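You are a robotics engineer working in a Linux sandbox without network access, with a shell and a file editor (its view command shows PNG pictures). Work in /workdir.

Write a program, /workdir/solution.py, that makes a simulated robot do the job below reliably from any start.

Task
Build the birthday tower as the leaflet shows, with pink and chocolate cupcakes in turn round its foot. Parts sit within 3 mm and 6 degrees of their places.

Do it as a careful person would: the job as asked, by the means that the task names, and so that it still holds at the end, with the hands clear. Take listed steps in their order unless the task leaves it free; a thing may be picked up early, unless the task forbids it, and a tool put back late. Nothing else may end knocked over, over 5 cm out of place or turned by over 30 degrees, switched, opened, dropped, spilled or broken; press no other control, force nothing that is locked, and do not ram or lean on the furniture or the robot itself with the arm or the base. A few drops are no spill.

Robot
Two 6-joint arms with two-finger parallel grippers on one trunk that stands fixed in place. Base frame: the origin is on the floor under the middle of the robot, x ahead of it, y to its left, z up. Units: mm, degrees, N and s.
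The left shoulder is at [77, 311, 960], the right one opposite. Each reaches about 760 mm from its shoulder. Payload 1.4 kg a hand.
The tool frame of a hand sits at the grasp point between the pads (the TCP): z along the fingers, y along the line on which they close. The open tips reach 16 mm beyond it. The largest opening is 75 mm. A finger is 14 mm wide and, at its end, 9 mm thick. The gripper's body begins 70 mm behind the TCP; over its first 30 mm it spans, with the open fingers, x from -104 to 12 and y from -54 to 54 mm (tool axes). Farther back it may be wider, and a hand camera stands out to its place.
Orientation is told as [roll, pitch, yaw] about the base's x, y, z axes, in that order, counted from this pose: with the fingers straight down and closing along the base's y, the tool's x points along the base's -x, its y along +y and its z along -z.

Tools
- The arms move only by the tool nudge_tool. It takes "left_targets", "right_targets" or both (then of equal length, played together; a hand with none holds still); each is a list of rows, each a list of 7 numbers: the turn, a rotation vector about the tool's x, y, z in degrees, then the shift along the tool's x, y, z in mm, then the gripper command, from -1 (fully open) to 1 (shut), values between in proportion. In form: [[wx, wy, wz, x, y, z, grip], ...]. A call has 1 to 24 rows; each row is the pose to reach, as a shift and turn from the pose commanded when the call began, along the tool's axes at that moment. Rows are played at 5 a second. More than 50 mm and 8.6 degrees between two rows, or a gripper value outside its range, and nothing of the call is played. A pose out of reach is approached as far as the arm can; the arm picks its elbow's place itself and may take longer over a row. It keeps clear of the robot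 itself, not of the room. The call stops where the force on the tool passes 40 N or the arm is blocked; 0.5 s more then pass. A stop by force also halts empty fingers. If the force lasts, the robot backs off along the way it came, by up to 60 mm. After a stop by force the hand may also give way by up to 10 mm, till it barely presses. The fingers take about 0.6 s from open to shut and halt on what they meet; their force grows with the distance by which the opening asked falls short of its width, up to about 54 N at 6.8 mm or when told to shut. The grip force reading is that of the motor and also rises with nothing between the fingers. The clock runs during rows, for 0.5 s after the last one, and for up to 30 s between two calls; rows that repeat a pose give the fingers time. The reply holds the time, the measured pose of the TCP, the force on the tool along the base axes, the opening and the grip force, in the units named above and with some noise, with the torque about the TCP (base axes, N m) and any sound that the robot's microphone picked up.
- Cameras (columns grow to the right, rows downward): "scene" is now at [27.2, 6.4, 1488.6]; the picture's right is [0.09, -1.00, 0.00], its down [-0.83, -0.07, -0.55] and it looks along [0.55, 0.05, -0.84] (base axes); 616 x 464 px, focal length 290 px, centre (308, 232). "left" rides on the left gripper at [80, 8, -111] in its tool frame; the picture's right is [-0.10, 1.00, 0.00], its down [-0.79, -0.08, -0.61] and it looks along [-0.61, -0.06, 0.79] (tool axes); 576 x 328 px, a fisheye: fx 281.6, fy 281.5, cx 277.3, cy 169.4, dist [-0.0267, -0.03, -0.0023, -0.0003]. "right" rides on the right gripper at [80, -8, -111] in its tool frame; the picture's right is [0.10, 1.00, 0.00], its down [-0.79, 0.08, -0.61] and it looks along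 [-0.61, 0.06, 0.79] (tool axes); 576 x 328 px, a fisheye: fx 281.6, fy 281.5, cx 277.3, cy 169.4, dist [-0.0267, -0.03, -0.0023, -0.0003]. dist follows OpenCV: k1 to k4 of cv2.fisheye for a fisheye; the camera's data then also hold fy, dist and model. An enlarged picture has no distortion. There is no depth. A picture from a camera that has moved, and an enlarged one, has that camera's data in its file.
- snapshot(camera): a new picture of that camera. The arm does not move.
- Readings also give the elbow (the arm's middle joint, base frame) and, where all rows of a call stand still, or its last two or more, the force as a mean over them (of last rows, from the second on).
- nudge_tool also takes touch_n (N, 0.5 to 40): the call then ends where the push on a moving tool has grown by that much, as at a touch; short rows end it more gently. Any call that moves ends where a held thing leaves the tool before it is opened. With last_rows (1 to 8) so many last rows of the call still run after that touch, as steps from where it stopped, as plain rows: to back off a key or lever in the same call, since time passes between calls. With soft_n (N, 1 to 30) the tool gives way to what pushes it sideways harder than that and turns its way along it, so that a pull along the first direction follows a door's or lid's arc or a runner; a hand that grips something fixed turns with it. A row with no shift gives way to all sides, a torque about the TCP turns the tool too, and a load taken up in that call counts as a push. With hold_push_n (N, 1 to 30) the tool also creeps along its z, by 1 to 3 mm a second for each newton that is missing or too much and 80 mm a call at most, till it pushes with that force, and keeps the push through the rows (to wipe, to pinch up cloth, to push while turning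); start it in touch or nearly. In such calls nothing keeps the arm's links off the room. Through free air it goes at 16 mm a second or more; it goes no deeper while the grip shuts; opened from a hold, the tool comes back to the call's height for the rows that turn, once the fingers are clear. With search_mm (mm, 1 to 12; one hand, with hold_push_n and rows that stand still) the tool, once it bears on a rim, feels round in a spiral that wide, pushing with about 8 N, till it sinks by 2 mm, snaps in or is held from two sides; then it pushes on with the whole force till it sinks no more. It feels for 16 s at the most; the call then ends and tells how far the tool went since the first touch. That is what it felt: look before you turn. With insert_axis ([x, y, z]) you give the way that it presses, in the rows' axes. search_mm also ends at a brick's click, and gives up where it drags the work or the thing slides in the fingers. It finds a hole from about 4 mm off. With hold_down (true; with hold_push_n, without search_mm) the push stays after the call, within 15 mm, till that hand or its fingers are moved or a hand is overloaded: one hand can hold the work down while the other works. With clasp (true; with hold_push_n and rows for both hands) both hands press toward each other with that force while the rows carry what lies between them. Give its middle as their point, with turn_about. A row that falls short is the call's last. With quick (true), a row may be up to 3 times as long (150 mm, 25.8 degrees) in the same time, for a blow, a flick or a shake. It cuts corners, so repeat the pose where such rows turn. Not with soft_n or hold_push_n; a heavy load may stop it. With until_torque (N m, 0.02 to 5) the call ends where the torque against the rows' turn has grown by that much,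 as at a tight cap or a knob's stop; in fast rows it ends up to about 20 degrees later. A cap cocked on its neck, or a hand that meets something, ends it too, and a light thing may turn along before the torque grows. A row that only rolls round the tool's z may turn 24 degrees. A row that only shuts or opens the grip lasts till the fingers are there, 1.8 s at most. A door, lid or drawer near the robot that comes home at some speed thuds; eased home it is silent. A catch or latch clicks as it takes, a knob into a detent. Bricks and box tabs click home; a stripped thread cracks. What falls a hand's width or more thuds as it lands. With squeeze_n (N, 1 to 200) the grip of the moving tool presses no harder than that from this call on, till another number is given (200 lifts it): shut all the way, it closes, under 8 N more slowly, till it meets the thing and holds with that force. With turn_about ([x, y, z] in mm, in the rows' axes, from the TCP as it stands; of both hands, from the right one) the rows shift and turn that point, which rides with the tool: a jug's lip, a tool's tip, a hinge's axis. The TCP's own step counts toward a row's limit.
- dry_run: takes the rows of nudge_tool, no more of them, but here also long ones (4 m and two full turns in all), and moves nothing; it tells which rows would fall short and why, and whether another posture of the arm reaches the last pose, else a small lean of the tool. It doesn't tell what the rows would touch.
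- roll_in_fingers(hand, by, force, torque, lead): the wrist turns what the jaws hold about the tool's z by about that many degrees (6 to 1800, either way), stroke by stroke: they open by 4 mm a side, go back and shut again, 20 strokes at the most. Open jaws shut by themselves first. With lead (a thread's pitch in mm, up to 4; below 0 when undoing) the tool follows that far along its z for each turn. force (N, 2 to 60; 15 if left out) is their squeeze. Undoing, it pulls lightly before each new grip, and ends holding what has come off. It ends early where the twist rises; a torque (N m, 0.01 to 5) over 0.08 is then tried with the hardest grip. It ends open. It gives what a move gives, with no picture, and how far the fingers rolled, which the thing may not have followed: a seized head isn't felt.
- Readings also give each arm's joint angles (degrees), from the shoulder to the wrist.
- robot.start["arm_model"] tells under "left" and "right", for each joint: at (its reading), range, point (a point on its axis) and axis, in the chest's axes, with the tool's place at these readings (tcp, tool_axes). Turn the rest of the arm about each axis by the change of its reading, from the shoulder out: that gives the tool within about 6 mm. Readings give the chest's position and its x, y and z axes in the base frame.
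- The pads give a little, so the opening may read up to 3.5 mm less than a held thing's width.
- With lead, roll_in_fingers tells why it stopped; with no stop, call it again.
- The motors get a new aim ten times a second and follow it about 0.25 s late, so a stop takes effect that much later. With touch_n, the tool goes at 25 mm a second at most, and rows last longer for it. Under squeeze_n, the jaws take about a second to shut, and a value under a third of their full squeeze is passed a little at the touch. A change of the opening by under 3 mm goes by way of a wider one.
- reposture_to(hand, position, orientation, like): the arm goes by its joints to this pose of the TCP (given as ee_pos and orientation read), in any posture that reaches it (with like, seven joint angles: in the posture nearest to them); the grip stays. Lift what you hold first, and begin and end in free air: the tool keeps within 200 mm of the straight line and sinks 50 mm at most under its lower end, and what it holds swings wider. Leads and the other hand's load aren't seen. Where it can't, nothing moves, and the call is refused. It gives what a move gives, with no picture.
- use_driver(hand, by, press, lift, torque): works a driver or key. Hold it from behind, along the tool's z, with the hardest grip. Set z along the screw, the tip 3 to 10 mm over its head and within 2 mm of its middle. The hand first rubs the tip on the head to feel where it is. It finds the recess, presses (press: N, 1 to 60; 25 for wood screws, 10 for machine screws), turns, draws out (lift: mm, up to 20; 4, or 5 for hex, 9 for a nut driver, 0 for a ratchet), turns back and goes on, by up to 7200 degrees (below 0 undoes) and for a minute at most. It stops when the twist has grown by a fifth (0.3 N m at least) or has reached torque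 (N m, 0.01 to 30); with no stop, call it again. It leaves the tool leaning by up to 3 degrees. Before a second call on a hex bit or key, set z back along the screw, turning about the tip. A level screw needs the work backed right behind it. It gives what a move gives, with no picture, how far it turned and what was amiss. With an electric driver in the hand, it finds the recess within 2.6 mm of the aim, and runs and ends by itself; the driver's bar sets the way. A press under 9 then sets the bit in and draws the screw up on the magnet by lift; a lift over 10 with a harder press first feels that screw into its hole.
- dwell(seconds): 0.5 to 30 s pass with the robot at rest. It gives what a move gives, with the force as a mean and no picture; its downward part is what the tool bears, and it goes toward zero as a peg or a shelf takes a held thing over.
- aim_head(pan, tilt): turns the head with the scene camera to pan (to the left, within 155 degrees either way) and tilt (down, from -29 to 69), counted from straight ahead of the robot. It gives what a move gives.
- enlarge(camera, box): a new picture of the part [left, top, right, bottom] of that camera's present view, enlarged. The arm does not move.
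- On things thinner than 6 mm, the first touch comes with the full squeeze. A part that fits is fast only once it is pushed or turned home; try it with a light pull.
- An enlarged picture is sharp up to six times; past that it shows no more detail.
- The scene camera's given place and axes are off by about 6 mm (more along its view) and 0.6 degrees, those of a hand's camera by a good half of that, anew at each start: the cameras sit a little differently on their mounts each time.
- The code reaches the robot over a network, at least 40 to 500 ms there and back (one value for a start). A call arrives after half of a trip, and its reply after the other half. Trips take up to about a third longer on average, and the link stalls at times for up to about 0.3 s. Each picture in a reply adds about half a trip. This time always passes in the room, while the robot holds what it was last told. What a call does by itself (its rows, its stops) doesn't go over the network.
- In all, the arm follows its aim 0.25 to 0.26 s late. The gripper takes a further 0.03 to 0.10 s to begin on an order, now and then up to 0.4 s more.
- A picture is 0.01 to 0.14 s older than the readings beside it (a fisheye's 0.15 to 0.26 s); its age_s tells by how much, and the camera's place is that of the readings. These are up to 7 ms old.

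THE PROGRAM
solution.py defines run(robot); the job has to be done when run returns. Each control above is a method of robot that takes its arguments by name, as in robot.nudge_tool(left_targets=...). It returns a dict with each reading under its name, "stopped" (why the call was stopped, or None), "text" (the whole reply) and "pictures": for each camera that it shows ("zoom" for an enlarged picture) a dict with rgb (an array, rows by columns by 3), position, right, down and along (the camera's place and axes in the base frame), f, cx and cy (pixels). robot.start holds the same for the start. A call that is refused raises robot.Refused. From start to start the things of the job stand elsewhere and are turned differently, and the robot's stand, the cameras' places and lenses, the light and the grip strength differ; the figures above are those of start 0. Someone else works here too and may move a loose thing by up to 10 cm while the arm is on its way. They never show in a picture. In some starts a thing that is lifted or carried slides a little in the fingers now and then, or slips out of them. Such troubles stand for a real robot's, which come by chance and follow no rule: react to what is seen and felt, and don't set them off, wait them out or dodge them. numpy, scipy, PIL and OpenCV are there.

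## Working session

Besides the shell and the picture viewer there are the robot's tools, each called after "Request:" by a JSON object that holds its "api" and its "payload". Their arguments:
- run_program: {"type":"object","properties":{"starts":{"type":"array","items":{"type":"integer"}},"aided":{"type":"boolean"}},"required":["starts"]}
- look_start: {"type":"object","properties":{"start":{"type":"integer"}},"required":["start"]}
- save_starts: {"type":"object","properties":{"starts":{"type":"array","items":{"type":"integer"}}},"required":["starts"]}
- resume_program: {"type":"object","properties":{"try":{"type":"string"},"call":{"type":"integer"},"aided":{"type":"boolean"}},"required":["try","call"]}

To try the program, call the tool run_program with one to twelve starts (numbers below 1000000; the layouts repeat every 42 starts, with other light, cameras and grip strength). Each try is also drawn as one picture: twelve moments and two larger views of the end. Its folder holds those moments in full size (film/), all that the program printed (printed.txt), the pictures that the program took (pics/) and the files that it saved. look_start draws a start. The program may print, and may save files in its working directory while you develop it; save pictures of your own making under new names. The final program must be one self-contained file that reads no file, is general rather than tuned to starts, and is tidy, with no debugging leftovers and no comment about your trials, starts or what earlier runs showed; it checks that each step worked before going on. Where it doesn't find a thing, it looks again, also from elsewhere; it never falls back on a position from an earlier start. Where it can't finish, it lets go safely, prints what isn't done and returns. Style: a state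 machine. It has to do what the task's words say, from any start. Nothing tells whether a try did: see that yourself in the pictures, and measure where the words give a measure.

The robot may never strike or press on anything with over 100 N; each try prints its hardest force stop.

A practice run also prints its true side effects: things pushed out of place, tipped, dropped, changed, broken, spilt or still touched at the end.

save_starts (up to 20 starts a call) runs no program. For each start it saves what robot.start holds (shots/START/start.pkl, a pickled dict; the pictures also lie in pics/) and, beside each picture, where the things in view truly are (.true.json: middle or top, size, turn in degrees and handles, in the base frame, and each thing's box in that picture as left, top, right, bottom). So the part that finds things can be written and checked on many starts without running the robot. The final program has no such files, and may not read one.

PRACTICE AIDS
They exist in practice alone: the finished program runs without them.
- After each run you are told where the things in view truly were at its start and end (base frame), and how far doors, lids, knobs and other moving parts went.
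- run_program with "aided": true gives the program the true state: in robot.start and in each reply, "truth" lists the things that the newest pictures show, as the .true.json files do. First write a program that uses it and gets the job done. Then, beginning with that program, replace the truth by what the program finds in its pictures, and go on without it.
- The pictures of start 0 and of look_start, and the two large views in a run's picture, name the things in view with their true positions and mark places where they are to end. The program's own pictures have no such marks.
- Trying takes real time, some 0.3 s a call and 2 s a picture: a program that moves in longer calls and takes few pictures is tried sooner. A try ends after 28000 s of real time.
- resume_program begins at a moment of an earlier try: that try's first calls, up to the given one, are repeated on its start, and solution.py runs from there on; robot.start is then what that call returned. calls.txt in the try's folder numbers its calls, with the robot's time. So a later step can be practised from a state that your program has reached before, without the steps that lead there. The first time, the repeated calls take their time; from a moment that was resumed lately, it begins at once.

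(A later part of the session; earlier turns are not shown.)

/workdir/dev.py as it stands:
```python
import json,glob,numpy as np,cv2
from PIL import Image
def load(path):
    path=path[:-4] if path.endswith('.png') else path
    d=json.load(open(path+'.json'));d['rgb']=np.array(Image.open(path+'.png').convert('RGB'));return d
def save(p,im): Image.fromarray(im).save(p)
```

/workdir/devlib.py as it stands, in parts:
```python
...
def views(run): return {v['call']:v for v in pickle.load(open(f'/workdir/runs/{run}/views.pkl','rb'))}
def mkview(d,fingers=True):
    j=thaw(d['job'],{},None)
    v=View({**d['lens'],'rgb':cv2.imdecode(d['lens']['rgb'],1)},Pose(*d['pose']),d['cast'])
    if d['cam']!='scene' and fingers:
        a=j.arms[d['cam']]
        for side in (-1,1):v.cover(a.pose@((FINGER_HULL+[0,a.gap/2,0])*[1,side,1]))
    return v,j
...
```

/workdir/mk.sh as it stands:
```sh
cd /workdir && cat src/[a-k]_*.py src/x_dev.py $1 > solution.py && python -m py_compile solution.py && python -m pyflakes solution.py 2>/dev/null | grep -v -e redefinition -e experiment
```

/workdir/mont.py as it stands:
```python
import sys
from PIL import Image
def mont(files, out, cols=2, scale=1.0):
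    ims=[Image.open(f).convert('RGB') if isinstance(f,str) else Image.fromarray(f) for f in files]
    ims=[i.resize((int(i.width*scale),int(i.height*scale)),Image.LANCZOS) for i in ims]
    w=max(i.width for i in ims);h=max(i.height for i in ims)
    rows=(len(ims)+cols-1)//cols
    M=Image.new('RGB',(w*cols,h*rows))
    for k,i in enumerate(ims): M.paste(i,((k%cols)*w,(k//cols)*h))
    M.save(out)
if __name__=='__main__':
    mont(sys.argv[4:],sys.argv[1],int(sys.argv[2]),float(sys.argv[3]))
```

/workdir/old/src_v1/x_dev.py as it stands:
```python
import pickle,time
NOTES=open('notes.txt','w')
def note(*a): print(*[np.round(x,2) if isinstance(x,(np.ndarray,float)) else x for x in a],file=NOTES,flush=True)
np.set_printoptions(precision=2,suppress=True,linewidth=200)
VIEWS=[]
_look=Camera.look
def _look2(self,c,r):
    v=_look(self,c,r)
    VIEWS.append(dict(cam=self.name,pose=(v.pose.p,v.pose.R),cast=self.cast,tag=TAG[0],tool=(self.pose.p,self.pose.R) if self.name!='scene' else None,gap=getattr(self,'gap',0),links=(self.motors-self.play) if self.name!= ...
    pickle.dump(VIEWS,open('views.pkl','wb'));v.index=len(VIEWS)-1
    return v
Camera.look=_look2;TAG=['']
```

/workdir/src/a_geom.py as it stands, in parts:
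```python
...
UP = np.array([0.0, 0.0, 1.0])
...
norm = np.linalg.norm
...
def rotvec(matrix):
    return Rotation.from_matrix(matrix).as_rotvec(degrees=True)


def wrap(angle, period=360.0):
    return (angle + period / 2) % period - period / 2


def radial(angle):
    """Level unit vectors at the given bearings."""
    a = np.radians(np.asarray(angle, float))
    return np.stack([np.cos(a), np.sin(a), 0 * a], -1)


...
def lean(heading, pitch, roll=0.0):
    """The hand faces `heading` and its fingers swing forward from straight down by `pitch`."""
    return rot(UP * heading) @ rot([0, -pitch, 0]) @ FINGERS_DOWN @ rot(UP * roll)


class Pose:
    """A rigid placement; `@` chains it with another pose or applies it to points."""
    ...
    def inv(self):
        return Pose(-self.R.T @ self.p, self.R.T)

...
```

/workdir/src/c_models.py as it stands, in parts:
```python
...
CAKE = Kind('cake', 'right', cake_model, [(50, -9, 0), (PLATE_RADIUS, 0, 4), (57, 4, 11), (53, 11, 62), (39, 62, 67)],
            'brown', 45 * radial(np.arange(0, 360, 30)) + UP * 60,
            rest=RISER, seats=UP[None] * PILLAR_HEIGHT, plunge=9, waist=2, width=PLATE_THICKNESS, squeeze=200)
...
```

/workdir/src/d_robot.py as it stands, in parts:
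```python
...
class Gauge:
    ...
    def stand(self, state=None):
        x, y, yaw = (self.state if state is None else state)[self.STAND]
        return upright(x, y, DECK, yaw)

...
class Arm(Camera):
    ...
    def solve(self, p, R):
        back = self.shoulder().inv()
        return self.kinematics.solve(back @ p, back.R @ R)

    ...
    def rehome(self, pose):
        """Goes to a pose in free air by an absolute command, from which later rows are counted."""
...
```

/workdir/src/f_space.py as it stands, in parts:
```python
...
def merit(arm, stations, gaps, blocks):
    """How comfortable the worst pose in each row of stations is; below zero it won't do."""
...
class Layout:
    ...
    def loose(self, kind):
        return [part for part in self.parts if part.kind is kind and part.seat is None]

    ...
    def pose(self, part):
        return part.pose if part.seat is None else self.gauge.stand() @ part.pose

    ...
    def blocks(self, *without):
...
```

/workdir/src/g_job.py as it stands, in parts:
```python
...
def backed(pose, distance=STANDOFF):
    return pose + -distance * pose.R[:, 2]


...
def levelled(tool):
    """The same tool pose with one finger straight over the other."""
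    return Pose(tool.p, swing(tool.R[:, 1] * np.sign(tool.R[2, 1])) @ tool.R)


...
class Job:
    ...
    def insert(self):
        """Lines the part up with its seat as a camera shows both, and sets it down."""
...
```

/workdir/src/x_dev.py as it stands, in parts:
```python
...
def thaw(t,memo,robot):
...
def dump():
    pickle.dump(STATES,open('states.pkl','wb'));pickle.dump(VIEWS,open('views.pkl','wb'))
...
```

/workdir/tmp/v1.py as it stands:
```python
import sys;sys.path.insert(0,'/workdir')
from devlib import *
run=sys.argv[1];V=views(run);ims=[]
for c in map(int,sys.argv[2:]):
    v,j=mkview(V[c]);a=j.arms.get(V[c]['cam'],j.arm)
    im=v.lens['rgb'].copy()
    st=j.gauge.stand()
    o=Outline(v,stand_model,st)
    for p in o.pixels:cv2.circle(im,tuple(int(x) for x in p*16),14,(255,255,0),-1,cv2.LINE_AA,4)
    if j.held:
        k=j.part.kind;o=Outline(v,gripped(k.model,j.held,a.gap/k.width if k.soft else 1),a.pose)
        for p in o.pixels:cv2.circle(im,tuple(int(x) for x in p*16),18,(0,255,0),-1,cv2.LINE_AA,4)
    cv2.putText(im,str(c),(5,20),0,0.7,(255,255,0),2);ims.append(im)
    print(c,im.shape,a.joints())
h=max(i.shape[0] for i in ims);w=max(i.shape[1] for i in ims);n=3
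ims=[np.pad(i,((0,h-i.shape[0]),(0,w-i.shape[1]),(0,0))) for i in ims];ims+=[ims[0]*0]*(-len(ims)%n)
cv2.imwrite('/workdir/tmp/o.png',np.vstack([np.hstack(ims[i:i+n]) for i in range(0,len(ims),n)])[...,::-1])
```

```bash
cd /workdir; for s in 0 1 3 5 10 12; do echo "== $s"; grep -e 'survey candle' -e SETBACK -e trouble -e TEXT -e STOPPED runs/031_start$s/notes.txt | cut -c1-230 | awk 'NR<=9'; done; echo == 9; grep -B12 -A8 -m1 SETBACK runs/031_start9/notes.txt | cut -c1-250
```

```text
== 0
10 4 survey candle 4 (0.79, array([ 382., -221.,  762.])) (0.77, array([ 395., -267.,  762.])) (0.76, array([ 408., -314.,  762.])) (0.76, array([ 420., -360.,  762.]))
44 82 survey candle 4 (0.79, array([ 384., -222.,  762.])) (0.77, array([ 410., -314.,  762.])) (0.77, array([ 397., -268.,  762.])) (0.76, array([ 422., -361.,  762.]))
285 497 SETBACK the chocolate cupcake is not where it was
295 505 survey candle 4 (0.79, array([ 397., -267.,  762.])) (0.77, array([ 384., -220.,  762.])) (0.76, array([ 410., -313.,  762.]))
295 505 SETBACK a candle is not to be seen
301 505 survey candle 4 (0.8, array([ 384., -220.,  762.])) (0.77, array([ 410., -313.,  762.])) (0.77, array([ 397., -267.,  762.]))
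301 505 SETBACK a candle is not to be seen
307 505 survey candle 4 (0.77, array([ 384., -220.,  762.])) (0.77, array([ 397., -267.,  762.])) (0.76, array([ 410., -313.,  762.]))
307 505 SETBACK a candle is not to be seen
== 1
10 5 survey candle 4 (0.8, array([ 318., -252.,  762.])) (0.79, array([ 300., -346.,  762.])) (0.76, array([ 292., -393.,  762.])) (0.74, array([ 309., -299.,  762.]))
44 90 survey candle 4 (0.8, array([ 311., -253.,  762.])) (0.79, array([ 295., -347.,  762.])) (0.76, array([ 286., -395.,  762.])) (0.74, array([ 303., -300.,  762.]))
141 280 TEXT left hand out of reach, approached as far as the arm can: row 13 (row 13: the arm would meet the robot's body; short by 11.0 mm and 1.0 degrees)
143 282 TEXT left hand out of reach, approached as far as the arm can: row 3 (row 3: the arm would meet the robot's body; short by 11.0 mm and 1.0 degrees)
143 282 trouble out of reach [ 41.22 -27.56 -53.63   0.46  -4.01  -4.36] 8 [  5.22 -20.88 163.63   4.1  100.16  15.26]
143 282 SETBACK the left arm was held up: out of reach
146 286 TEXT left hand out of reach, approached as far as the arm can: row 3 (row 3: the arm would meet the robot's body; short by 22.0 mm and 3.0 degrees)
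146 286 trouble out of reach [-27.74 242.99 162.2   -6.69  16.84  29.41] 15 [  2.01 -33.1  159.17  20.39  98.69  13.87]
146 286 SETBACK the left arm was held up: out of reach
== 3
10 5 survey candle 4 (0.81, array([ 358., -294.,  762.])) (0.8, array([ 352., -390.,  762.])) (0.77, array([ 355., -342.,  762.])) (0.77, array([ 349., -438.,  762.]))
45 102 survey candle 4 (0.81, array([ 353., -294.,  762.])) (0.77, array([ 349., -342.,  762.])) (0.77, array([ 345., -390.,  762.])) (0.77, array([ 342., -437.,  762.]))
328 676 SETBACK no grip on a chocolate cupcake has room
339 689 survey candle 4 (0.8, array([ 353., -293.,  762.]))
339 689 SETBACK a candle is not to be seen
345 689 survey candle 4 (0.79, array([ 353., -293.,  762.]))
345 689 SETBACK a candle is not to be seen
351 689 survey candle 4 (0.79, array([ 353., -293.,  762.]))
351 689 SETBACK a candle is not to be seen
== 5
10 5 survey candle 4 (0.79, array([ 384., -176.,  762.])) (0.79, array([ 357., -268.,  762.])) (0.76, array([ 371., -222.,  762.])) (0.73, array([ 344., -314.,  762.]))
45 100 survey candle 4 (0.8, array([ 383., -177.,  762.])) (0.76, array([ 370., -223.,  762.])) (0.76, array([ 344., -316.,  762.])) (0.74, array([ 357., -270.,  762.]))
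48 134 SETBACK the stand is not where it was
58 145 survey candle 4 (0.8, array([ 383., -177.,  762.])) (0.77, array([ 370., -223.,  762.])) (0.76, array([ 344., -316.,  762.])) (0.74, array([ 357., -270.,  762.]))
157 352 TEXT left hand out of reach, approached as far as the arm can: row 10 (row 10: the arm would meet the robot's body; short by 12.0 mm and 2.0 degrees)
159 354 TEXT left hand out of reach, approached as far as the arm can: row 3 (row 3: the arm would meet the robot's body; short by 8.0 mm and 1.0 degrees)
159 354 trouble out of reach [ 41.36 -26.74 -48.97   1.51  -4.31  -5.26] 8 [-12.91 -13.47 160.2   -1.71  86.58  -6.72]
159 354 SETBACK the left arm was held up: out of reach
169 362 survey candle 4 (0.8, array([ 383., -177.,  762.])) (0.76, array([ 370., -223.,  762.])) (0.74, array([ 357., -270.,  762.])) (0.74, array([ 344., -316.,  762.]))
== 10
10 4 survey candle 4 (0.76, array([ 367., -121.,  762.])) (0.76, array([ 355., -168.,  762.])) (0.76, array([ 344., -215.,  762.])) (0.73, array([ 333., -261.,  762.]))
45 98 survey candle 4 (0.77, array([ 372., -113.,  762.])) (0.77, array([ 341., -253.,  762.])) (0.76, array([ 351., -206.,  762.])) (0.76, array([ 362., -159.,  762.]))
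369 696 TEXT right hand out of reach, approached as far as the arm can: row 3 (row 3: the arm would meet the robot's body; short by 6.0 mm and 0.0 degrees)
370 700 TEXT right hand out of reach, approached as far as the arm can: row 17 (row 17: the arm would meet the robot's body; short by 4.0 mm and 0.0 degrees)
370 700 trouble out of reach [ 36.94   6.57 -36.91   1.01  -1.6   -0.41] 24 [  7.99 -11.75 159.61  -3.08  90.28   2.53]
370 700 SETBACK the right arm was held up: out of reach
380 707 survey candle 4
380 707 SETBACK a candle is not to be seen
386 707 survey candle 4
== 12
10 4 survey candle 4 (0.8, array([ 410., -296.,  762.])) (0.8, array([ 431., -253.,  762.])) (0.8, array([ 452., -210.,  762.])) (0.77, array([ 389., -339.,  762.]))
44 91 survey candle 4 (0.81, array([ 383., -336.,  762.])) (0.8, array([ 446., -206.,  762.])) (0.79, array([ 404., -293.,  762.])) (0.79, array([ 425., -250.,  762.]))
295 526 SETBACK the pink cupcake does not go into its seat
304 535 survey candle 4 (0.81, array([ 426., -250.,  762.])) (0.8, array([ 447., -207.,  762.]))
304 535 SETBACK a candle is not to be seen
311 562 survey candle 4 (0.8, array([ 426., -250.,  762.])) (0.8, array([ 447., -207.,  762.])) (0.8, array([ 405., -293.,  762.]))
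311 562 SETBACK a candle is not to be seen
318 574 survey candle 4 (0.83, array([ 426., -250.,  762.])) (0.83, array([ 447., -207.,  762.])) (0.79, array([ 405., -293.,  762.]))
318 574 SETBACK a candle is not to be seen
== 9
398 693 placed 0.72 [ 0.8  -3.25  1.14  0.2   0.25 -0.09]
398 693 STATE choose
400 700 cake plan 5.6 18.05 [-0.   -0.87 -0.5 ]
400 700 STATE fetch_cake
404 709 part 0.71 [-0.88  1.25 -0.81 -0.02 -0.06  0.16]
406 714   settle 1 [ 1.07  2.07 -0.98] [ 0.35  0.23 -0.94] [-0.01  0.03 -0.49]
407 715 closing 4.7 [ 4.99  6.58  7.54  0.03 -1.4   2.56]
408 718 lifted 4.6 [-7.3   1.83 45.72  0.52  2.34  0.19] [ 0.06 -0.15 -0.4  -0.01  0.15 -0.29]
408 718 STATE carry
409 722 TEXT stopped in row 13 (right hand): the held thing left the tool; the commanded pose is now the measured one
409 722 STOPPED stopped in row 13 (right hand): the held thing left the tool; the commanded pose is now the measured one
409 722 trouble stopped in row 13 (right hand): the held thing left the tool; the commanded pose is now the measured one [-50.56 190.7  -40.2    0.28 -11.7  -18.78] 23 [ 27.95  41.52 108.83 -42.24 115.54 -83.53]
409 722 SETBACK the right arm was held up: stopped in row 13 (right hand): the held thing left the tool; the commanded pose is now the measured one
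409 722 STATE recover
411 725 STATE survey
420 733 survey stand 0.87 [-0.71 -1.37  0.79 -0.12  0.06 -0.14]
420 733 survey pillar 0
420 733 survey pink cupcake 0
420 733 survey chocolate cupcake 0
420 733 survey cake 1
420 733 SETBACK a cake is not to be seen
```

View /workdir/runs/031_start9/film.png

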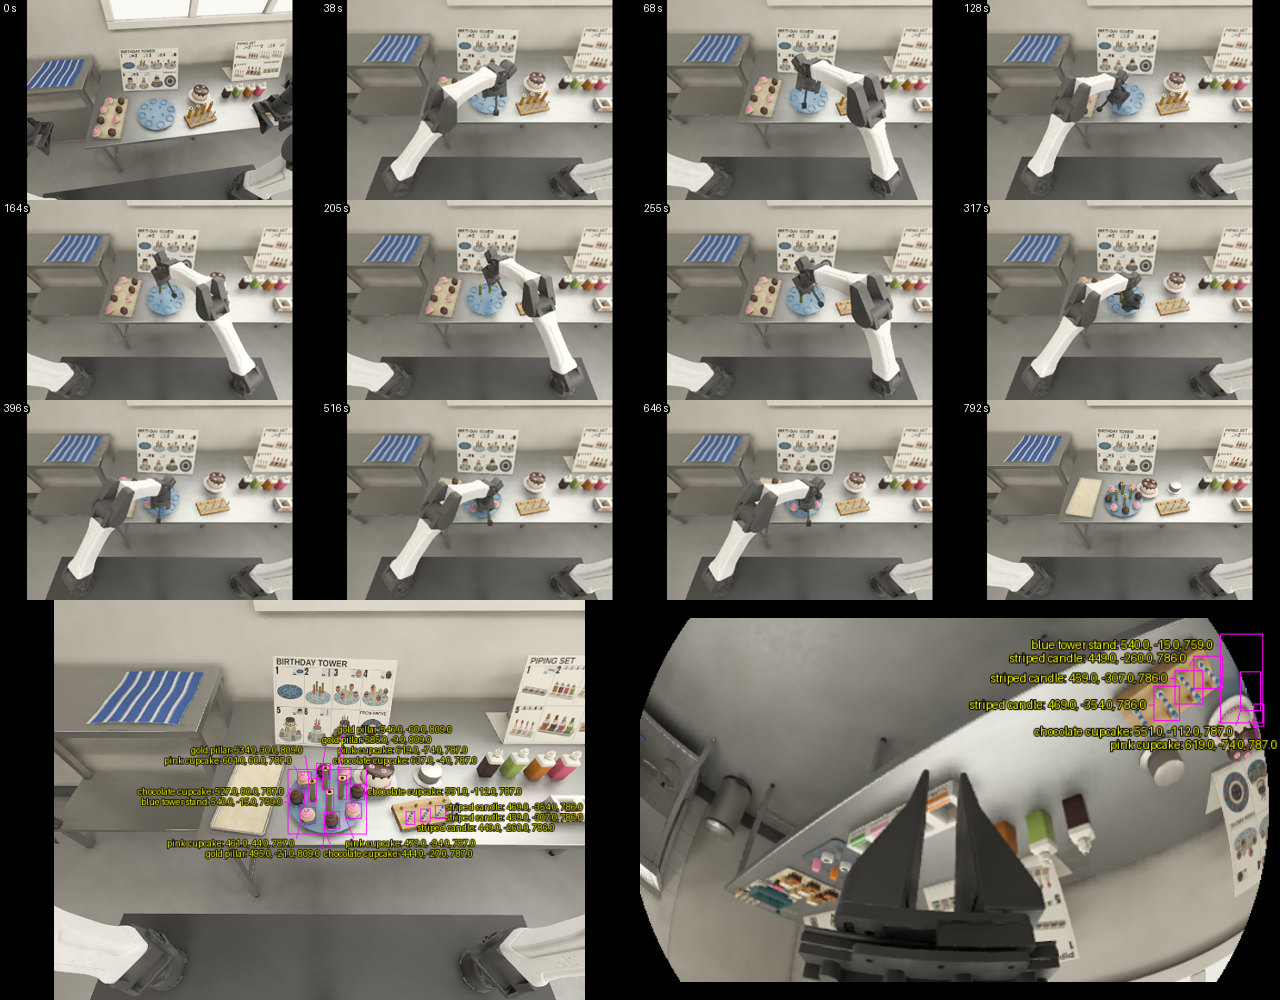

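```bash
cd /workdir; for s in 1 4 6 7 8 9 10 11; do echo "== $s"; sed -n '/cake plan/,/placed/p' runs/031_start$s/notes.txt | grep -v -e STATE -e TEXT -e survey| cut -c1-150 | head -14; done
```

```text
== 1
391 708 cake plan 5.97 -36.99 [-0.   -0.91 -0.42]
395 715 part 0.81 [-0.84 -0.28  1.03  0.04 -0.32  0.  ]
396 718   settle 0 [ 0.36  0.04 -0.1 ] [ 0.36  0.04 -0.1 ] [ 0.05 -0.17 -0.02]
397 720 closing 4.8 [ 9.41 -0.5  14.42 -1.67 -2.28  0.13]
398 722 lifted 4.9 [-2.75 -1.68 50.1  -0.29  1.01 -0.05] [ 0.04 -0.18 -0.28  0.13 -0.01 -0.2 ]
400 729 above 0.85 [-7.64 -1.93 -0.    1.28 -0.1   2.62]
400 729 stand scene 0.28 [-0.89 -1.16  1.72  1.26 -0.62  0.63]
400 729 SETBACK the stand is not where it was
409 738 SETBACK a candle is not to be seen
409 738 real 1175.16 cpu 149.27
== 4
398 721 cake plan 5.97 13.36 [-0.    0.91 -0.42]
401 727 part 0.84 [-1.32 -0.04  1.31 -0.27 -0.36 -0.  ]
403 731   settle 1 [-0.7   1.6  -0.29] [-0.62  0.33 -0.36] [-0.11  0.11 -0.29]
404 732 closing 5.0 [ 8.34 -1.32 14.36  0.54 -3.2  -0.01]
405 735 lifted 5.0 [-1.86  1.39 50.69 -0.07  1.08  0.01] [ 0.03 -0.38 -0.05 -0.05 -0.17  0.17]
407 740 above 0.99 [-3.52 -2.95 -0.01 -0.13 -0.64 -4.09]
407 740 stand scene 0.94 [-0.79 -0.67  0.16  0.05  0.26 -0.1 ]
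407 740 seat [-2.12  2.31 20.05] 0.93
411 746   settle 3 [ 0.85 -0.88 -1.53] [-0.45  0.37 -0.07] [ 0.39 -0.17 -0.03]
412 748 insert [2.21 0.05 1.46] [ 0.    0.42 -0.02]
416 752 placed 0.98 [ 0.95  0.33 -0.01  0.03 -0.23 -0.05]
== 6
380 704 cake plan 5.51 -7.33 [-0.    0.91 -0.42]
383 710 part 0.71 [-1.49 -2.14  1.21 -0.32 -0.11 -0.  ]
384 714   settle 0 [-0.35  0.62 -0.4 ] [-0.35  0.62 -0.4 ] [-0.14  0.24  0.03]
385 715 closing 4.8 [ 9.17 -5.21 12.38 -0.02 -3.03 -1.58]
386 718 lifted 4.8 [-4.35 -0.26 53.06 -0.09  1.02  0.08] [ 0.15 -0.34 -0.11 -0.02  0.08  0.2 ]
388 723 above 0.96 [-3.45 -3.53 -0.01 -0.18 -0.93 -2.72]
388 723 stand scene 0.96 [-1.31 -0.35  0.94  0.12  0.44 -0.06]
388 723 seat [-1.69  0.73 21.91] 1.19
389 725   settle 0 [-0.29 -0.34 -0.87] [-0.29 -0.34 -0.87] [-0.06  0.28  0.06]
390 727 insert [0.65 0.21 1.95] [-0.36  0.76 -0.34]
394 731 placed 0.97 [ 0.33  0.2   0.14 -0.08 -0.26  0.05]
== 7
363 695 cake plan 5.97 2.54 [-0.    0.91 -0.42]
366 701 part 0.85 [-1.15 -0.32  2.09 -0.29 -0.3  -0.  ]
367 704   settle 0 [-0.01  0.77  1.07] [-0.01  0.77  1.07] [ 0.12  0.1  -0.09]
368 705 closing 4.8 [ 8.23 -5.03 12.04  0.22 -3.11 -1.28]
369 708 lifted 4.9 [-3.42  2.69 49.64  0.34  1.13  0.09] [-0.04 -0.24 -0.14 -0.28 -0.09  0.28]
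371 713 above 0.97 [-4.96 -3.12 -0.01 -0.31 -1.23 -4.35]
371 713 stand scene 0.96 [-1.25 -0.98  1.05  0.04  0.17 -0.09]
371 713 seat [-2.73  2.38 20.52] 1.45
373 717   settle 1 [ 1.09  0.13 -1.24] [ 0.22 -0.16 -0.35] [0.22 0.13 0.09]
374 719 insert [1.17 0.21 1.93] [-0.08  0.79 -0.32]
378 723 placed 0.92 [ 0.91  0.44  0.22 -0.09 -0.29  0.23]
== 8
377 778 cake plan 6.36 -5.25 [-0.    0.94 -0.34]
380 785 part 0.79 [-1.41 -0.15  1.34 -0.42 -0.22 -0.  ]
382 789   settle 1 [-0.52  0.75 -1.76] [ 0.21 -0.    0.08] [ 0.01 -0.27 -0.26]
383 791 closing 4.5 [ 4.91 -1.88 12.18 -0.51 -2.53  0.07]
384 794 lifted 4.5 [-3.81  1.4  49.09  0.02  1.5  -0.15] [-0.06 -0.31 -0.04 -0.36 -0.38  0.22]
386 799 above 0.94 [-2.04 -1.63 -0.01 -0.29 -0.5  -1.49]
386 799 stand scene 0.92 [-0.39 -0.51  0.42 -0.15  0.06 -0.06]
386 799 seat [-1.75  0.72 22.61] 1.15
388 803   settle 1 [ 1.85  0.47 -0.49] [-0.32  0.14 -0.78] [0.32 0.11 0.27]
389 805 insert [ 0.9  -0.16  1.96] [-0.29  0.38 -0.17]
393 809 placed 0.95 [ 0.25  0.11  0.33 -0.08 -0.12  0.29]
== 9
400 700 cake plan 5.6 18.05 [-0.   -0.87 -0.5 ]
404 709 part 0.71 [-0.88  1.25 -0.81 -0.02 -0.06  0.16]
406 714   settle 1 [ 1.07  2.07 -0.98] [ 0.35  0.23 -0.94] [-0.01  0.03 -0.49]
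407 715 closing 4.7 [ 4.99  6.58  7.54  0.03 -1.4   2.56]
408 718 lifted 4.6 [-7.3   1.83 45.72  0.52  2.34  0.19] [ 0.06 -0.15 -0.4  -0.01  0.15 -0.29]
409 722 STOPPED stopped in row 13 (right hand): the held thing left the tool; the commanded pose is now the measured one
409 722 trouble stopped in row 13 (right hand): the held thing left the tool; the commanded pose is now the measured one [-50.56 190.7  -40.2    0.28 
409 722 SETBACK the right arm was held up: stopped in row 13 (right hand): the held thing left the tool; the commanded pose is now the measured one
420 733 SETBACK a cake is not to be seen
426 733 SETBACK a cake is not to be seen
432 733 SETBACK a cake is not to be seen
438 733 SETBACK a cake is not to be seen
438 733 real 1235.76 cpu 179.95
== 10
349 657 cake plan 5.97 12.96 [-0.    0.91 -0.42]
352 663 part 0.79 [-0.98 -0.78 -0.23 -0.18 -0.2  -0.  ]
353 666   settle 0 [-0.7   0.52 -0.75] [-0.7   0.52 -0.75] [ 0.12  0.34 -0.06]
354 667 closing 4.7 [10.34 -2.21 13.4   0.73 -3.15 -1.16]
355 670 lifted 4.7 [-3.51 -1.06 53.2  -0.27  0.96 -0.16] [ 0.01 -0.21 -0.07 -0.23 -0.17  0.17]
357 675 above 0.98 [-3.89 -3.12  0.   -0.18 -0.14 -3.35]
357 675 stand scene 0.92 [-1.01 -1.48  0.88  0.05  0.3  -0.09]
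357 675 seat [-3.6   1.48 20.49] 0.44
359 679   settle 1 [ 0.41  0.43 -1.53] [-0.22  0.2   0.43] [ 0.57 -0.12  0.2 ]
360 681 insert [1.46 0.24 0.91] [-0.28  0.36 -0.05]
364 684 placed 0.96 [ 0.7   0.67  0.52 -0.08 -0.17  0.06]
== 11
384 663 cake plan 5.97 2.19 [-0.    0.91 -0.42]
387 669 part 0.84 [-2.01 -0.62  2.87 -0.32 -0.29 -0.  ]
388 672   settle 0 [-0.92  0.44 -0.82] [-0.92  0.44 -0.82] [0.15 0.07 0.28]
389 673 closing 4.8 [ 9.88 -1.67 13.85  0.2  -3.13 -0.61]
390 676 lifted 4.8 [-4.28 -0.64 49.91 -0.22  1.43  0.07] [ 0.01 -0.25 -0.2  -0.32 -0.2   0.23]
392 681 above 0.94 [-2.15 -1.28 -0.01 -0.02 -0.46 -2.21]
392 681 stand scene 0.96 [-0.83 -0.49  0.38  0.07  0.11  0.03]
392 681 seat [-1.46  1.98 21.91] 1.03
397 689   settle 4 [ 0.59 -0.3  -2.74] [ 0.27 -0.27 -0.26] [ 0.31  0.15 -0.34]
398 691 insert [1.15 0.71 2.17] [-0.14  0.43 -0.05]
402 694 placed 0.94 [ 1.1   0.55  0.35 -0.06 -0.14  0.15]
```

```bash
cd /workdir; export OMP_NUM_THREADS=1; cat > tmp/t.py <<'E'
import sys;sys.path.insert(0,'/workdir')
from devlib import *
for s in (4,6,7,8,10,11):
    S=pickle.load(open(f'/workdir/runs/031_start{s}/states.pkl','rb'))
    for c,l in S.items():
        for name,t in l:
            if name=='release':
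                j=thaw(t,{},None)
                if j.part.kind is CAKE:print(s,c,j.held.p,rotvec(j.held.R.T@levelled(j.hold).inv().R))
V=views('031_start1');v,j=mkview(V[400]);t=j.arm.pose;print(1,t.inv()@(t@j.held.p+[-7.64,-1.93,0]))
for s in (1,4,6,7,8,9,10,11):
    S=pickle.load(open(f'/workdir/runs/031_start{s}/states.pkl','rb'))
    j=next(thaw(t,{},None) for c,l in S.items() for name,t in l if name=='fetch_cake')
    L=j.layout;a=j.arms['right'];part=L.loose(CAKE)[0];blocks=L.blocks(part);print(s,part.pose.p,j.gauge.stand().p,L.fixtures['rack'][0][:2],len(L.fixtures['clutter']))
    for roll in (90,-90):
        o=[]
        for pitch in range(90,59,-5):
            hs=range(0,360,3);picks=[Pose(part.pose.p+UP*2,lean(h,pitch,roll))@Pose([-67.5,0,0]) for h in hs]
            w=merit(a,[[t,backed(t,65),t+UP*60] for t in picks],14+60*np.cos(np.radians(pitch)),blocks);o.append('%d:%5.1f@%4d'%(90-pitch,w.max(),wrap(hs[w.argmax()])))
        print('  tang',roll,*o)
    for roll in (90,-90):
        o=[]
        for pitch in range(90,59,-5):
            hs=range(0,360,3);picks=[Pose(part.pose.p+UP*2-74*radial(h),lean(h,pitch,roll)) for h in hs]
            w=merit(a,[[t,backed(t,30),t+UP*60] for t in picks],14+20*np.cos(np.radians(pitch)),blocks);o.append('%d:%5.1f@%4d'%(90-pitch,w.max(),wrap(hs[w.argmax()])))
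        print('  radl',roll,*o)
E
python tmp/t.py
```

```text
4 412 [69.59 -2.75  0.84] [ 0.28 -0.56  4.1 ]
6 390 [69.5  -3.1  -1.24] [ 0.51 -0.79  2.73]
7 374 [70.83 -3.47  0.48] [ 0.54 -1.14  4.35]
8 389 [68.55 -2.67 -0.61] [ 0.11 -0.57  1.49]
10 360 [70.59 -2.19  0.12] [ 0.21 -0.11  3.35]
11 398 [69.17 -2.52  0.8 ] [ 0.2  -0.41  2.21]
1 [70.6   1.96 -7.25]
1 [ 535.74 -320.8   785.  ] [451.09 -19.63 762.  ] [np.float64(323.4881414497251), np.float64(-328.07584207321605)] 36
  tang 90 0: -1.1@  33 5:  2.3@  24 10:  8.0@  21 15:  8.0@  12 20:  8.0@   3 25:  8.0@   0 30:  8.0@   0
  tang -90 0: -2.2@ -60 5: -0.5@ -27 10: -0.5@ -18 15: -0.6@  -9 20:  4.6@  -3 25:  8.0@   0 30:  8.0@   0
  radl 90 0: -0.8@  48 5: -0.9@  33 10:  1.9@  45 15: -0.5@  18 20:  2.7@  42 25:  8.0@  36 30:  8.0@   0
  radl -90 0: -1.3@ -51 5: -4.1@ -36 10: -0.6@ -30 15: -0.3@ -69 20: -1.0@  24 25:  5.4@ -21 30:  8.0@   0
4 [ 592.13 -237.49  785.  ] [473.1    4.71 762.  ] [np.float64(422.42211809103526), np.float64(-239.80762531764958)] 44
  tang 90 0: -1.2@  63 5: -0.7@ -48 10: -1.1@  24 15:  3.4@  24 20:  8.0@  21 25:  8.0@   0 30:  8.0@   0
  tang -90 0: -1.6@ -18 5: -0.9@  -9 10: -0.1@  57 15: -0.1@  12 20: -3.8@  51 25: -3.3@  48 30:  3.6@ -42
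  radl 90 0:  0.6@  54 5:  4.5@  54 10:  4.0@  54 15:  2.2@  54 20: -0.3@   6 25: -3.2@  39 30:  2.0@  12
  radl -90 0: -0.1@ -48 5: -0.1@  57 10: -1.0@ -15 15: -0.9@  45 20: -0.2@  21 25: -2.4@  39 30: -1.4@  36
6 [ 566.84 -286.71  785.  ] [434.54 -13.56 762.  ] [np.float64(382.6077035336252), np.float64(-299.2291631620192)] 43
  tang 90 0: -1.5@  60 5:  5.8@  27 10:  8.0@  24 15:  8.0@  21 20:  8.0@   9 25:  8.0@   0 30:  8.0@   0
  tang -90 0: -1.1@ -57 5: -1.0@ -18 10: -0.2@  51 15:  3.4@ -54 20:  8.0@ -54 25:  8.0@ -54 30:  8.0@   6
  radl 90 0: -0.1@  54 5:  2.2@  54 10:  2.9@  54 15:  0.8@  51 20:  1.8@  51 25:  1.0@  48 30:  8.0@  45
  radl -90 0: -1.9@ -42 5: -2.0@  51 10: -0.9@  39 15: -1.4@  39 20: -0.9@  -6 25: -2.4@  33 30:  4.4@ -63
7 [ 614.39 -342.12  785.  ] [497.41 -11.18 762.  ] [np.float64(452.56892732288384), np.float64(-362.5958819274849)] 46
  tang 90 0: -0.6@  18 5: -0.1@  27 10:  0.1@  27 15:  1.8@  27 20:  6.1@  12 25:  8.0@   0 30:  8.0@   0
  tang -90 0: -0.4@ -27 5: -0.1@ -18 10: -2.1@  -6 15:  7.5@ -48 20:  8.0@ -54 25:  8.0@   0 30:  8.0@   0
  radl 90 0: -0.2@ -60 5: -0.5@  24 10: -0.2@ -48 15: -0.5@   6 20: -0.8@ -39 25:  0.4@  45 30:  3.5@  30
  radl -90 0: -0.1@  51 5: -0.2@ -33 10: -0.7@ -24 15: -0.3@ -15 20:  4.6@ -63 25:  8.0@ -63 30:  8.0@ -63
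8 [ 645.71 -352.    785.  ] [522.19 -54.28 762.  ] [np.float64(468.5209960821846), np.float64(-320.30037111963713)] 50
  tang 90 0:  0.0@  27 5:  1.8@  27 10:  1.8@  27 15:  4.0@  -3 20:  8.0@   0 25:  8.0@   0 30:  8.0@   0
  tang -90 0: -0.7@ -48 5: -0.9@  42 10: -0.6@  30 15: -0.9@  42 20:  8.0@ -21 25:  8.0@   0 30:  8.0@   0
  radl 90 0:  3.6@  48 5:  5.4@  45 10:  8.0@  48 15:  8.0@  48 20:  8.0@  48 25:  8.0@  48 30:  8.0@  48
  radl -90 0: -0.3@ -63 5: -1.8@ -27 10: -1.1@ -18 15: -0.1@   9 20: -0.1@  30 25:  3.6@ -63 30:  7.3@ -60
9 [ 655.66 -363.24  785.  ] [542.8  -13.03 762.  ] [np.float64(494.1674259351559), np.float64(-325.9098562478778)] 52
  tang 90 0: -0.5@   6 5: -0.0@  -3 10: -0.2@ -18 15: -1.5@ -54 20:  5.8@  12 25:  8.0@   0 30:  8.0@   0
  tang -90 0: -0.2@  57 5: -0.9@ -30 10:  1.4@ -33 15:  8.0@ -33 20:  8.0@ -42 25:  8.0@   0 30:  8.0@   0
  radl 90 0:  5.0@  36 5:  8.0@  36 10:  8.0@  36 15:  8.0@  36 20:  8.0@  33 25:  8.0@  36 30:  8.0@  33
  radl -90 0: -0.4@ -36 5: -0.3@  48 10: -1.1@ -15 15: -2.0@  36 20:  6.0@ -60 25:  8.0@ -60 30:  8.0@ -60
10 [ 549.16 -135.02  785.  ] [444.18  76.94 762.  ] [np.float64(380.8936771922363), np.float64(-188.2735975122676)] 23
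  tang 90 0: -1.4@  51 5:  5.2@  42 10:  8.0@  36 15:  8.0@  33 20:  8.0@  24 25:  8.0@   0 30:  8.0@   0
  tang -90 0: -0.8@  -9 5: -1.9@  75 10: -0.3@  69 15: -0.8@  21 20: -4.0@  63 25: -3.5@  60 30: -0.6@ -36
  radl 90 0: -0.1@  72 5: -0.2@  78 10:  6.8@  60 15:  7.4@  60 20:  2.0@  60 25:  4.8@  57 30:  8.0@  54
  radl -90 0: -0.7@ -36 5: -0.7@  69 10: -2.5@  63 15: -0.3@   3 20: -1.3@  15 25: -2.8@  51 30: -1.7@  48
11 [ 633.06 -247.41  785.  ] [503.77   2.81 762.  ] [np.float64(437.3549328782383), np.float64(-296.74531255457026)] 25
  tang 90 0:  0.6@  42 5:  8.0@  39 10:  8.0@  24 15:  8.0@  18 20:  8.0@  12 25:  8.0@   0 30:  8.0@   0
  tang -90 0: -1.3@ -12 5: -1.2@  -3 10: -0.9@  45 15: -2.8@  54 20: -1.0@ -42 25:  5.2@  24 30:  8.0@  24
  radl 90 0: -0.5@  42 5: -1.0@  54 10: -0.8@ -39 15: -0.0@ -33 20: -0.4@  51 25:  8.0@  48 30:  8.0@   0
  radl -90 0: -0.1@ -51 5: -1.8@  45 10: -0.7@  51 15: -0.2@  45 20: -1.8@  42 25:  4.1@ -12 30:  8.0@  -9
```

```bash
cd /workdir; export OMP_NUM_THREADS=1; cat > tmp/st.py <<'E'
import sys,re,numpy as np
def arr(l):return [np.array(x.split(),float) for x in re.findall(r'\[([^\]]*)\]',l)]
for d in sys.argv[1:]:
    print('==',d);kind='';n=0;row=[]
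    for l in open(d+'/notes.txt'):
        w=l.split()
        if len(w)<3:continue
        if w[2]=='plan' or w[2:4]==['cake','plan']:
            if row:print('  ',*row) if flag else None
            row=[w[0],w[3][:5],'p'+w[-1]];flag=False;n=0
        elif w[2]=='part':
            a=arr(l)[0];row.append('part%s/%.0f'%(w[3],np.linalg.norm(a[:3])));flag|=float(w[3])<0.65 or np.linalg.norm(a[:3])>8
        elif w[2]=='held':row.append('h'+w[3]);flag|=float(w[3])<0.6
        elif w[2:4]==['in','hand']:
            a=arr(l)[0]
            if np.linalg.norm(a[:3])>2.5 or np.linalg.norm(a[3:])>6:row.append('SLID'+str(a.round(1)));flag=True
        elif w[2]=='insert':n+=1;row.append('I'+str(arr(l)[0].round(1)));flag|=n>1
        elif w[2]=='grip':row.append('g'+str(np.round([float(x) for x in re.findall(r'-?\d+\.\d+(?:e-?\d+)?',l.split('grip')[1])],1)))
        elif w[2]=='placed':a=arr(l)[0];row.append('pl%s/%.1f'%(w[3],np.linalg.norm(a[:2])));flag|=float(w[3])<0.65 or np.linalg.norm(a[:2])>3
        elif w[2]=='SETBACK' and 'not to be seen' not in l:row.append('SB:'+' '.join(w[3:9]));flag=True
    if row and flag:print('  ',*row)
E
python tmp/st.py runs/031_start* | cut -c1-420
```

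```text
== runs/031_start0
   122 pilla p30.0 part0.96/2 h0.82 SLID[-0.1 -0.1 -2.5 -0.4  1.   0. ] I[0.8 0.5 1.5] g[0.8 0.1 0.9 0.2] pl0.83/1.4
   163 pink p20.0 part0.76/2 h0.9 I[ 1.1 -1.8  0.2] g[ 0.9 -0.9  0.9 -0.5] pl0.85/3.1
   255 pink p40.0 part0.77/5 h0.83 SLID[ 0.1 -0.   2.9  1.3  1.5  0. ] I[1.2 0.4 1.2] g[0.8 0.3 0.8 0.6] pl0.82/0.7
   282 choco p25.0 part0.16/23 SB:the chocolate cupcake is not where
== runs/031_start1
   57 pilla p30.0 part0.93/2 h0.81 I[1.  0.8 0.3] g[0.9 0.3 0.9 0.3] pl0.84/3.4
   77 pilla p30.0 part0.89/0 h1.0 I[1.2 0.6 0.1] g[0.9 0.4 0.9 0.4] pl0.83/3.4
   139 pink p35.0 part0.84/2 SB:the left arm was held up: SB:the left arm was held up: SB:the left arm was held up:
   391 plan p-0.42] part0.81/1 SB:the stand is not where it
== runs/031_start10
   364 candl p40.0 part0.9/2 SB:the right arm was held up:
== runs/031_start11
   44 pilla p30.0 part0.96/2 h1.0 I[ 4.6  3.6 15.1] h1.0 I[0.8 0.2 0.2] g[ 1.  -0.1  1.  -0. ] pl0.81/3.0
   192 pink p20.0 part0.81/2 h0.96 I[-1.2  0.4  3.6] h0.98 I[0.6 0.  1.5] g[ 0.9 -0.5  0.9 -0.2] pl0.92/1.3
== runs/031_start12
   59 pilla p30.0 part0.96/3 h0.91 I[0.3 0.2 0. ] g[0.9 0.1 0.9 0.2] pl0.85/3.1
   245 pink p25.0 part0.79/2 h0.89 I[ 1.4 -1.   5.2] h0.93 I[ 1.2 -2.1  5.2] h0.91 I[-0.4 -0.   5.1] h0.89 I[ 1.8 -1.7  4.9] h0.91 I[0.1 2.5 4.8] SB:the pink cupcake does not go
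== runs/031_start3
   60 pilla p30.0 part0.85/1 h0.96 I[1.6 0.1 0.4] g[0.9 0.1 0.9 0.1] pl0.91/3.0
   93 pilla p30.0 part0.87/1 h0.98 I[1.  0.4 0.4] g[1.  0.1 0.9 0.2] pl0.92/3.2
   223 pink p35.0 part0.83/5 h0.87 I[ 0.7 -0.9  0. ] g[ 0.9 -0.6  0.9 -1.8] pl0.79/3.8
   328 choco p30.0 SB:no grip on a chocolate cupcake
== runs/031_start4
   133 pink p35.0 part0.74/2 h0.85 I[2.3 0.5 0.4] g[ 0.9 -0.8  0.9 -0.6] pl0.81/3.4
   244 pink p35.0 part0.67/1 h0.73 I[-0.4 -0.  -0.2] g[0.8 0.2 0.8 1.1] pl0.82/4.3
   482 candl p30.0 part0.97/2 h0.83 I[ 4.9  5.5 15.7] h0.86 I[ 0.6  0.1 -0.3] g[0.9 0.  0.9 0. ] pl0.9/1.0
== runs/031_start5
   SB:the stand is not where it
   72 pilla p30.0 part0.99/1 h0.98 I[0.7 0.6 0.2] g[ 1. -0.  1. -0.] pl0.88/3.0
   155 pink p35.0 part0.74/1 SB:the left arm was held up:
   169 pink p35.0 part0.73/1 SB:the left arm was held up:
   189 pink p35.0 part0.81/2 SB:the left arm was held up:
== runs/031_start6
   156 pink p20.0 part0.61/2 h0.9 I[-2.   0.9  0.6] g[ 1.  -0.5  0.9 -0.3] pl0.81/1.6
   307 choco p25.0 part1.0/2 h1.0 I[ 0.2 -0.2 -0.4] g[ 1.  -0.3  0.9 -0.1] pl0.83/3.2
== runs/031_start7
   296 choco p25.0 part1.0/1 h1.0 I[-0.5  0.2 -0.2] g[ 1.  -0.9  1.  -0.5] pl0.96/3.4
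   401 candl p35.0 part0.93/13
   426 candl p30.0 part0.94/2 h0.74 SLID[ 1.1  0.   0.9 -3.9  6.9  0. ] I[ 4.9  3.1 11.5] h0.59 I[ 5.3  3.1 15.4] h0.6 I[-1.2 -0.5 -0.4] g[0.9 0.3 0.9 0.3] pl0.93/1.2
== runs/031_start8
   126 pink p35.0 part0.4/27 SB:the pink cupcake is not where
   234 pink p40.0 part0.81/2 h0.78 I[ 1.3 -1.4 -0.3] g[0.8 0.2 0.8 1.3] pl0.84/4.1
   349 choco p40.0 part0.84/5 h0.57 I[ 1.6 -0.7  4.5] h0.6 I[-1.3  0.4  0.8] g[0.8 0.3 0.6 0.5] pl0.76/2.8
== runs/031_start9
   58 pilla p35.0 part0.99/2 h1.0 I[ 9.6  6.4 14.8] h1.0 I[0.8 0.8 2.8] g[1.  0.2 1.  0.3] pl0.97/1.8
   227 pink p35.0 part0.74/2 h0.82 I[-1.   0.3  0.7] g[ 0.8 -0.6  0.8  0.1] pl0.79/4.0
   379 choco p40.0 part0.93/3 h0.71 SLID[ 0.3 -0.5 -1.8  5.7  3.8 -0. ] I[-1.   0.3  1.6] g[ 0.9  0.1  0.8 -1.1] pl0.72/3.3
   400 plan p] part0.71/2 SB:the right arm was held up:
```

```bash
cd /workdir; export OMP_NUM_THREADS=1; cat > src/x_t.py <<'E'
def experiment(job):
    import re
    a=job.arms['left'];job.arm=a;res=[]
    rng=np.random.default_rng(0)
    a.rehome(Pose([380,311,950],lean(0,20)))
    while len(res)<500:
        b=rng.uniform(-60,50);p=a.base*[1,1,0]+radial(b)*rng.uniform(150,400)+UP*rng.uniform(770,1080)
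        pose=Pose(p,lean(b+rng.uniform(-40,40),rng.uniform(10,75)))
        q,room=a.kinematics.solve(pose.p,pose.R)
        if room<2 or q[2]<130:continue
        m=a.command.inv()@pose
        r=job.robot.r.dry_run(left_targets=[[*map(float,rotvec(m.R)),*map(float,m.p),-1.]])
        res.append((q,pose.p,pose.R,r['text']))
    pickle.dump(res,open('dry.pkl','wb'))
E
sh mk.sh src/x_t.py; python tmp/v1.py 031_start12 $(grep -e ' seat ' runs/031_start12/notes.txt | tail -5 | cut -d' ' -f1) 248
```

```text
261 (576, 576, 3) [ 45.31  36.12 101.3   19.6   94.12  11.3 ]
269 (576, 576, 3) [ 45.41  36.06 101.31  19.57  94.09  11.48]
277 (576, 576, 3) [ 45.67  36.04 101.08  19.57  94.21  11.86]
285 (576, 576, 3) [ 45.72  35.87 101.68  19.66  94.32  11.96]
290 (576, 576, 3) [ 45.69  36.49 100.66  20.37  94.25  11.65]
248 (576, 576, 3) [ 1.19 58.2  56.75 40.34 89.66  1.15]
```

Request:
{"api": "run_program", "payload": {"starts": [2]}}

```text
start 2: the program ran to its end; ended at 67 s after 501 calls; force stops 0; side effects: none; picture: runs/032_start2/film.png
truly, at the start (base frame, mm): blue tower stand middle [477.0, 53.0, 759.0], turned -81.0 degrees; pink cupcake middle [386.0, 426.0, 769.0], turned -89.0 degrees; chocolate cupcake middle [359.0, 305.0, 769.0], turned -14.0 degrees; pink cupcake middle [453.0, 322.0, 769.0], turned 91.0 degrees; chocolate cupcake middle [457.0, 400.0, 769.0], turned 138.0 degrees; pink cupcake middle [532.0, 397.0, 769.0], turned -175.0 degrees; chocolate cupcake middle [526.0, 294.0, 769.0], turned -136.0 degrees; pink cupcake middle [608.0, 393.0, 769.0], turned -81.0 degrees; chocolate cupcake middle [605.0, 315.0, 769.0], turned -34.0 degrees; gold pillar middle [404.0, -154.0, 809.0], turned -85.0 degrees; striped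 candle middle [354.0, -158.0, 786.0], turned -85.0 degrees; gold pillar middle [408.0, -202.0, 809.0], turned -85.0 degrees; striped candle middle [358.0, -206.0, 786.0], turned -85.0 degrees; gold pillar middle [412.0, -250.0, 809.0], turned -85.0 degrees; striped candle middle [362.0, -254.0, 786.0], turned -85.0 degrees; gold pillar middle [416.0, -298.0, 809.0], turned -85.0 degrees
truly, at the end (base frame, mm): blue tower stand middle [477.0, 53.0, 759.0], turned -81.0 degrees; pink cupcake middle [386.0, 426.0, 769.0], turned -89.0 degrees; chocolate cupcake middle [359.0, 305.0, 769.0], turned -14.0 degrees; pink cupcake middle [453.0, 322.0, 769.0], turned 91.0 degrees; chocolate cupcake middle [457.0, 400.0, 769.0], turned 138.0 degrees; pink cupcake middle [532.0, 397.0, 769.0], turned -175.0 degrees; chocolate cupcake middle [526.0, 294.0, 769.0], turned -136.0 degrees; pink cupcake middle [608.0, 393.0, 769.0], turned -81.0 degrees; chocolate cupcake middle [605.0, 315.0, 769.0], turned -34.0 degrees; gold pillar middle [404.0, -154.0, 809.0], turned -85.0 degrees; striped candle middle [354.0, -158.0, 786.0], turned -85.0 degrees; gold pillar middle [408.0, -202.0, 809.0], turned -85.0 degrees; striped candle middle [358.0, -206.0, 786.0], turned -85.0 degrees; gold pillar middle [412.0, -250.0, 809.0], turned -85.0 degrees; striped candle middle [362.0, -254.0, 786.0], turned -85.0 degrees; gold pillar middle [416.0, -298.0, 809.0], turned -85.0 degrees
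```

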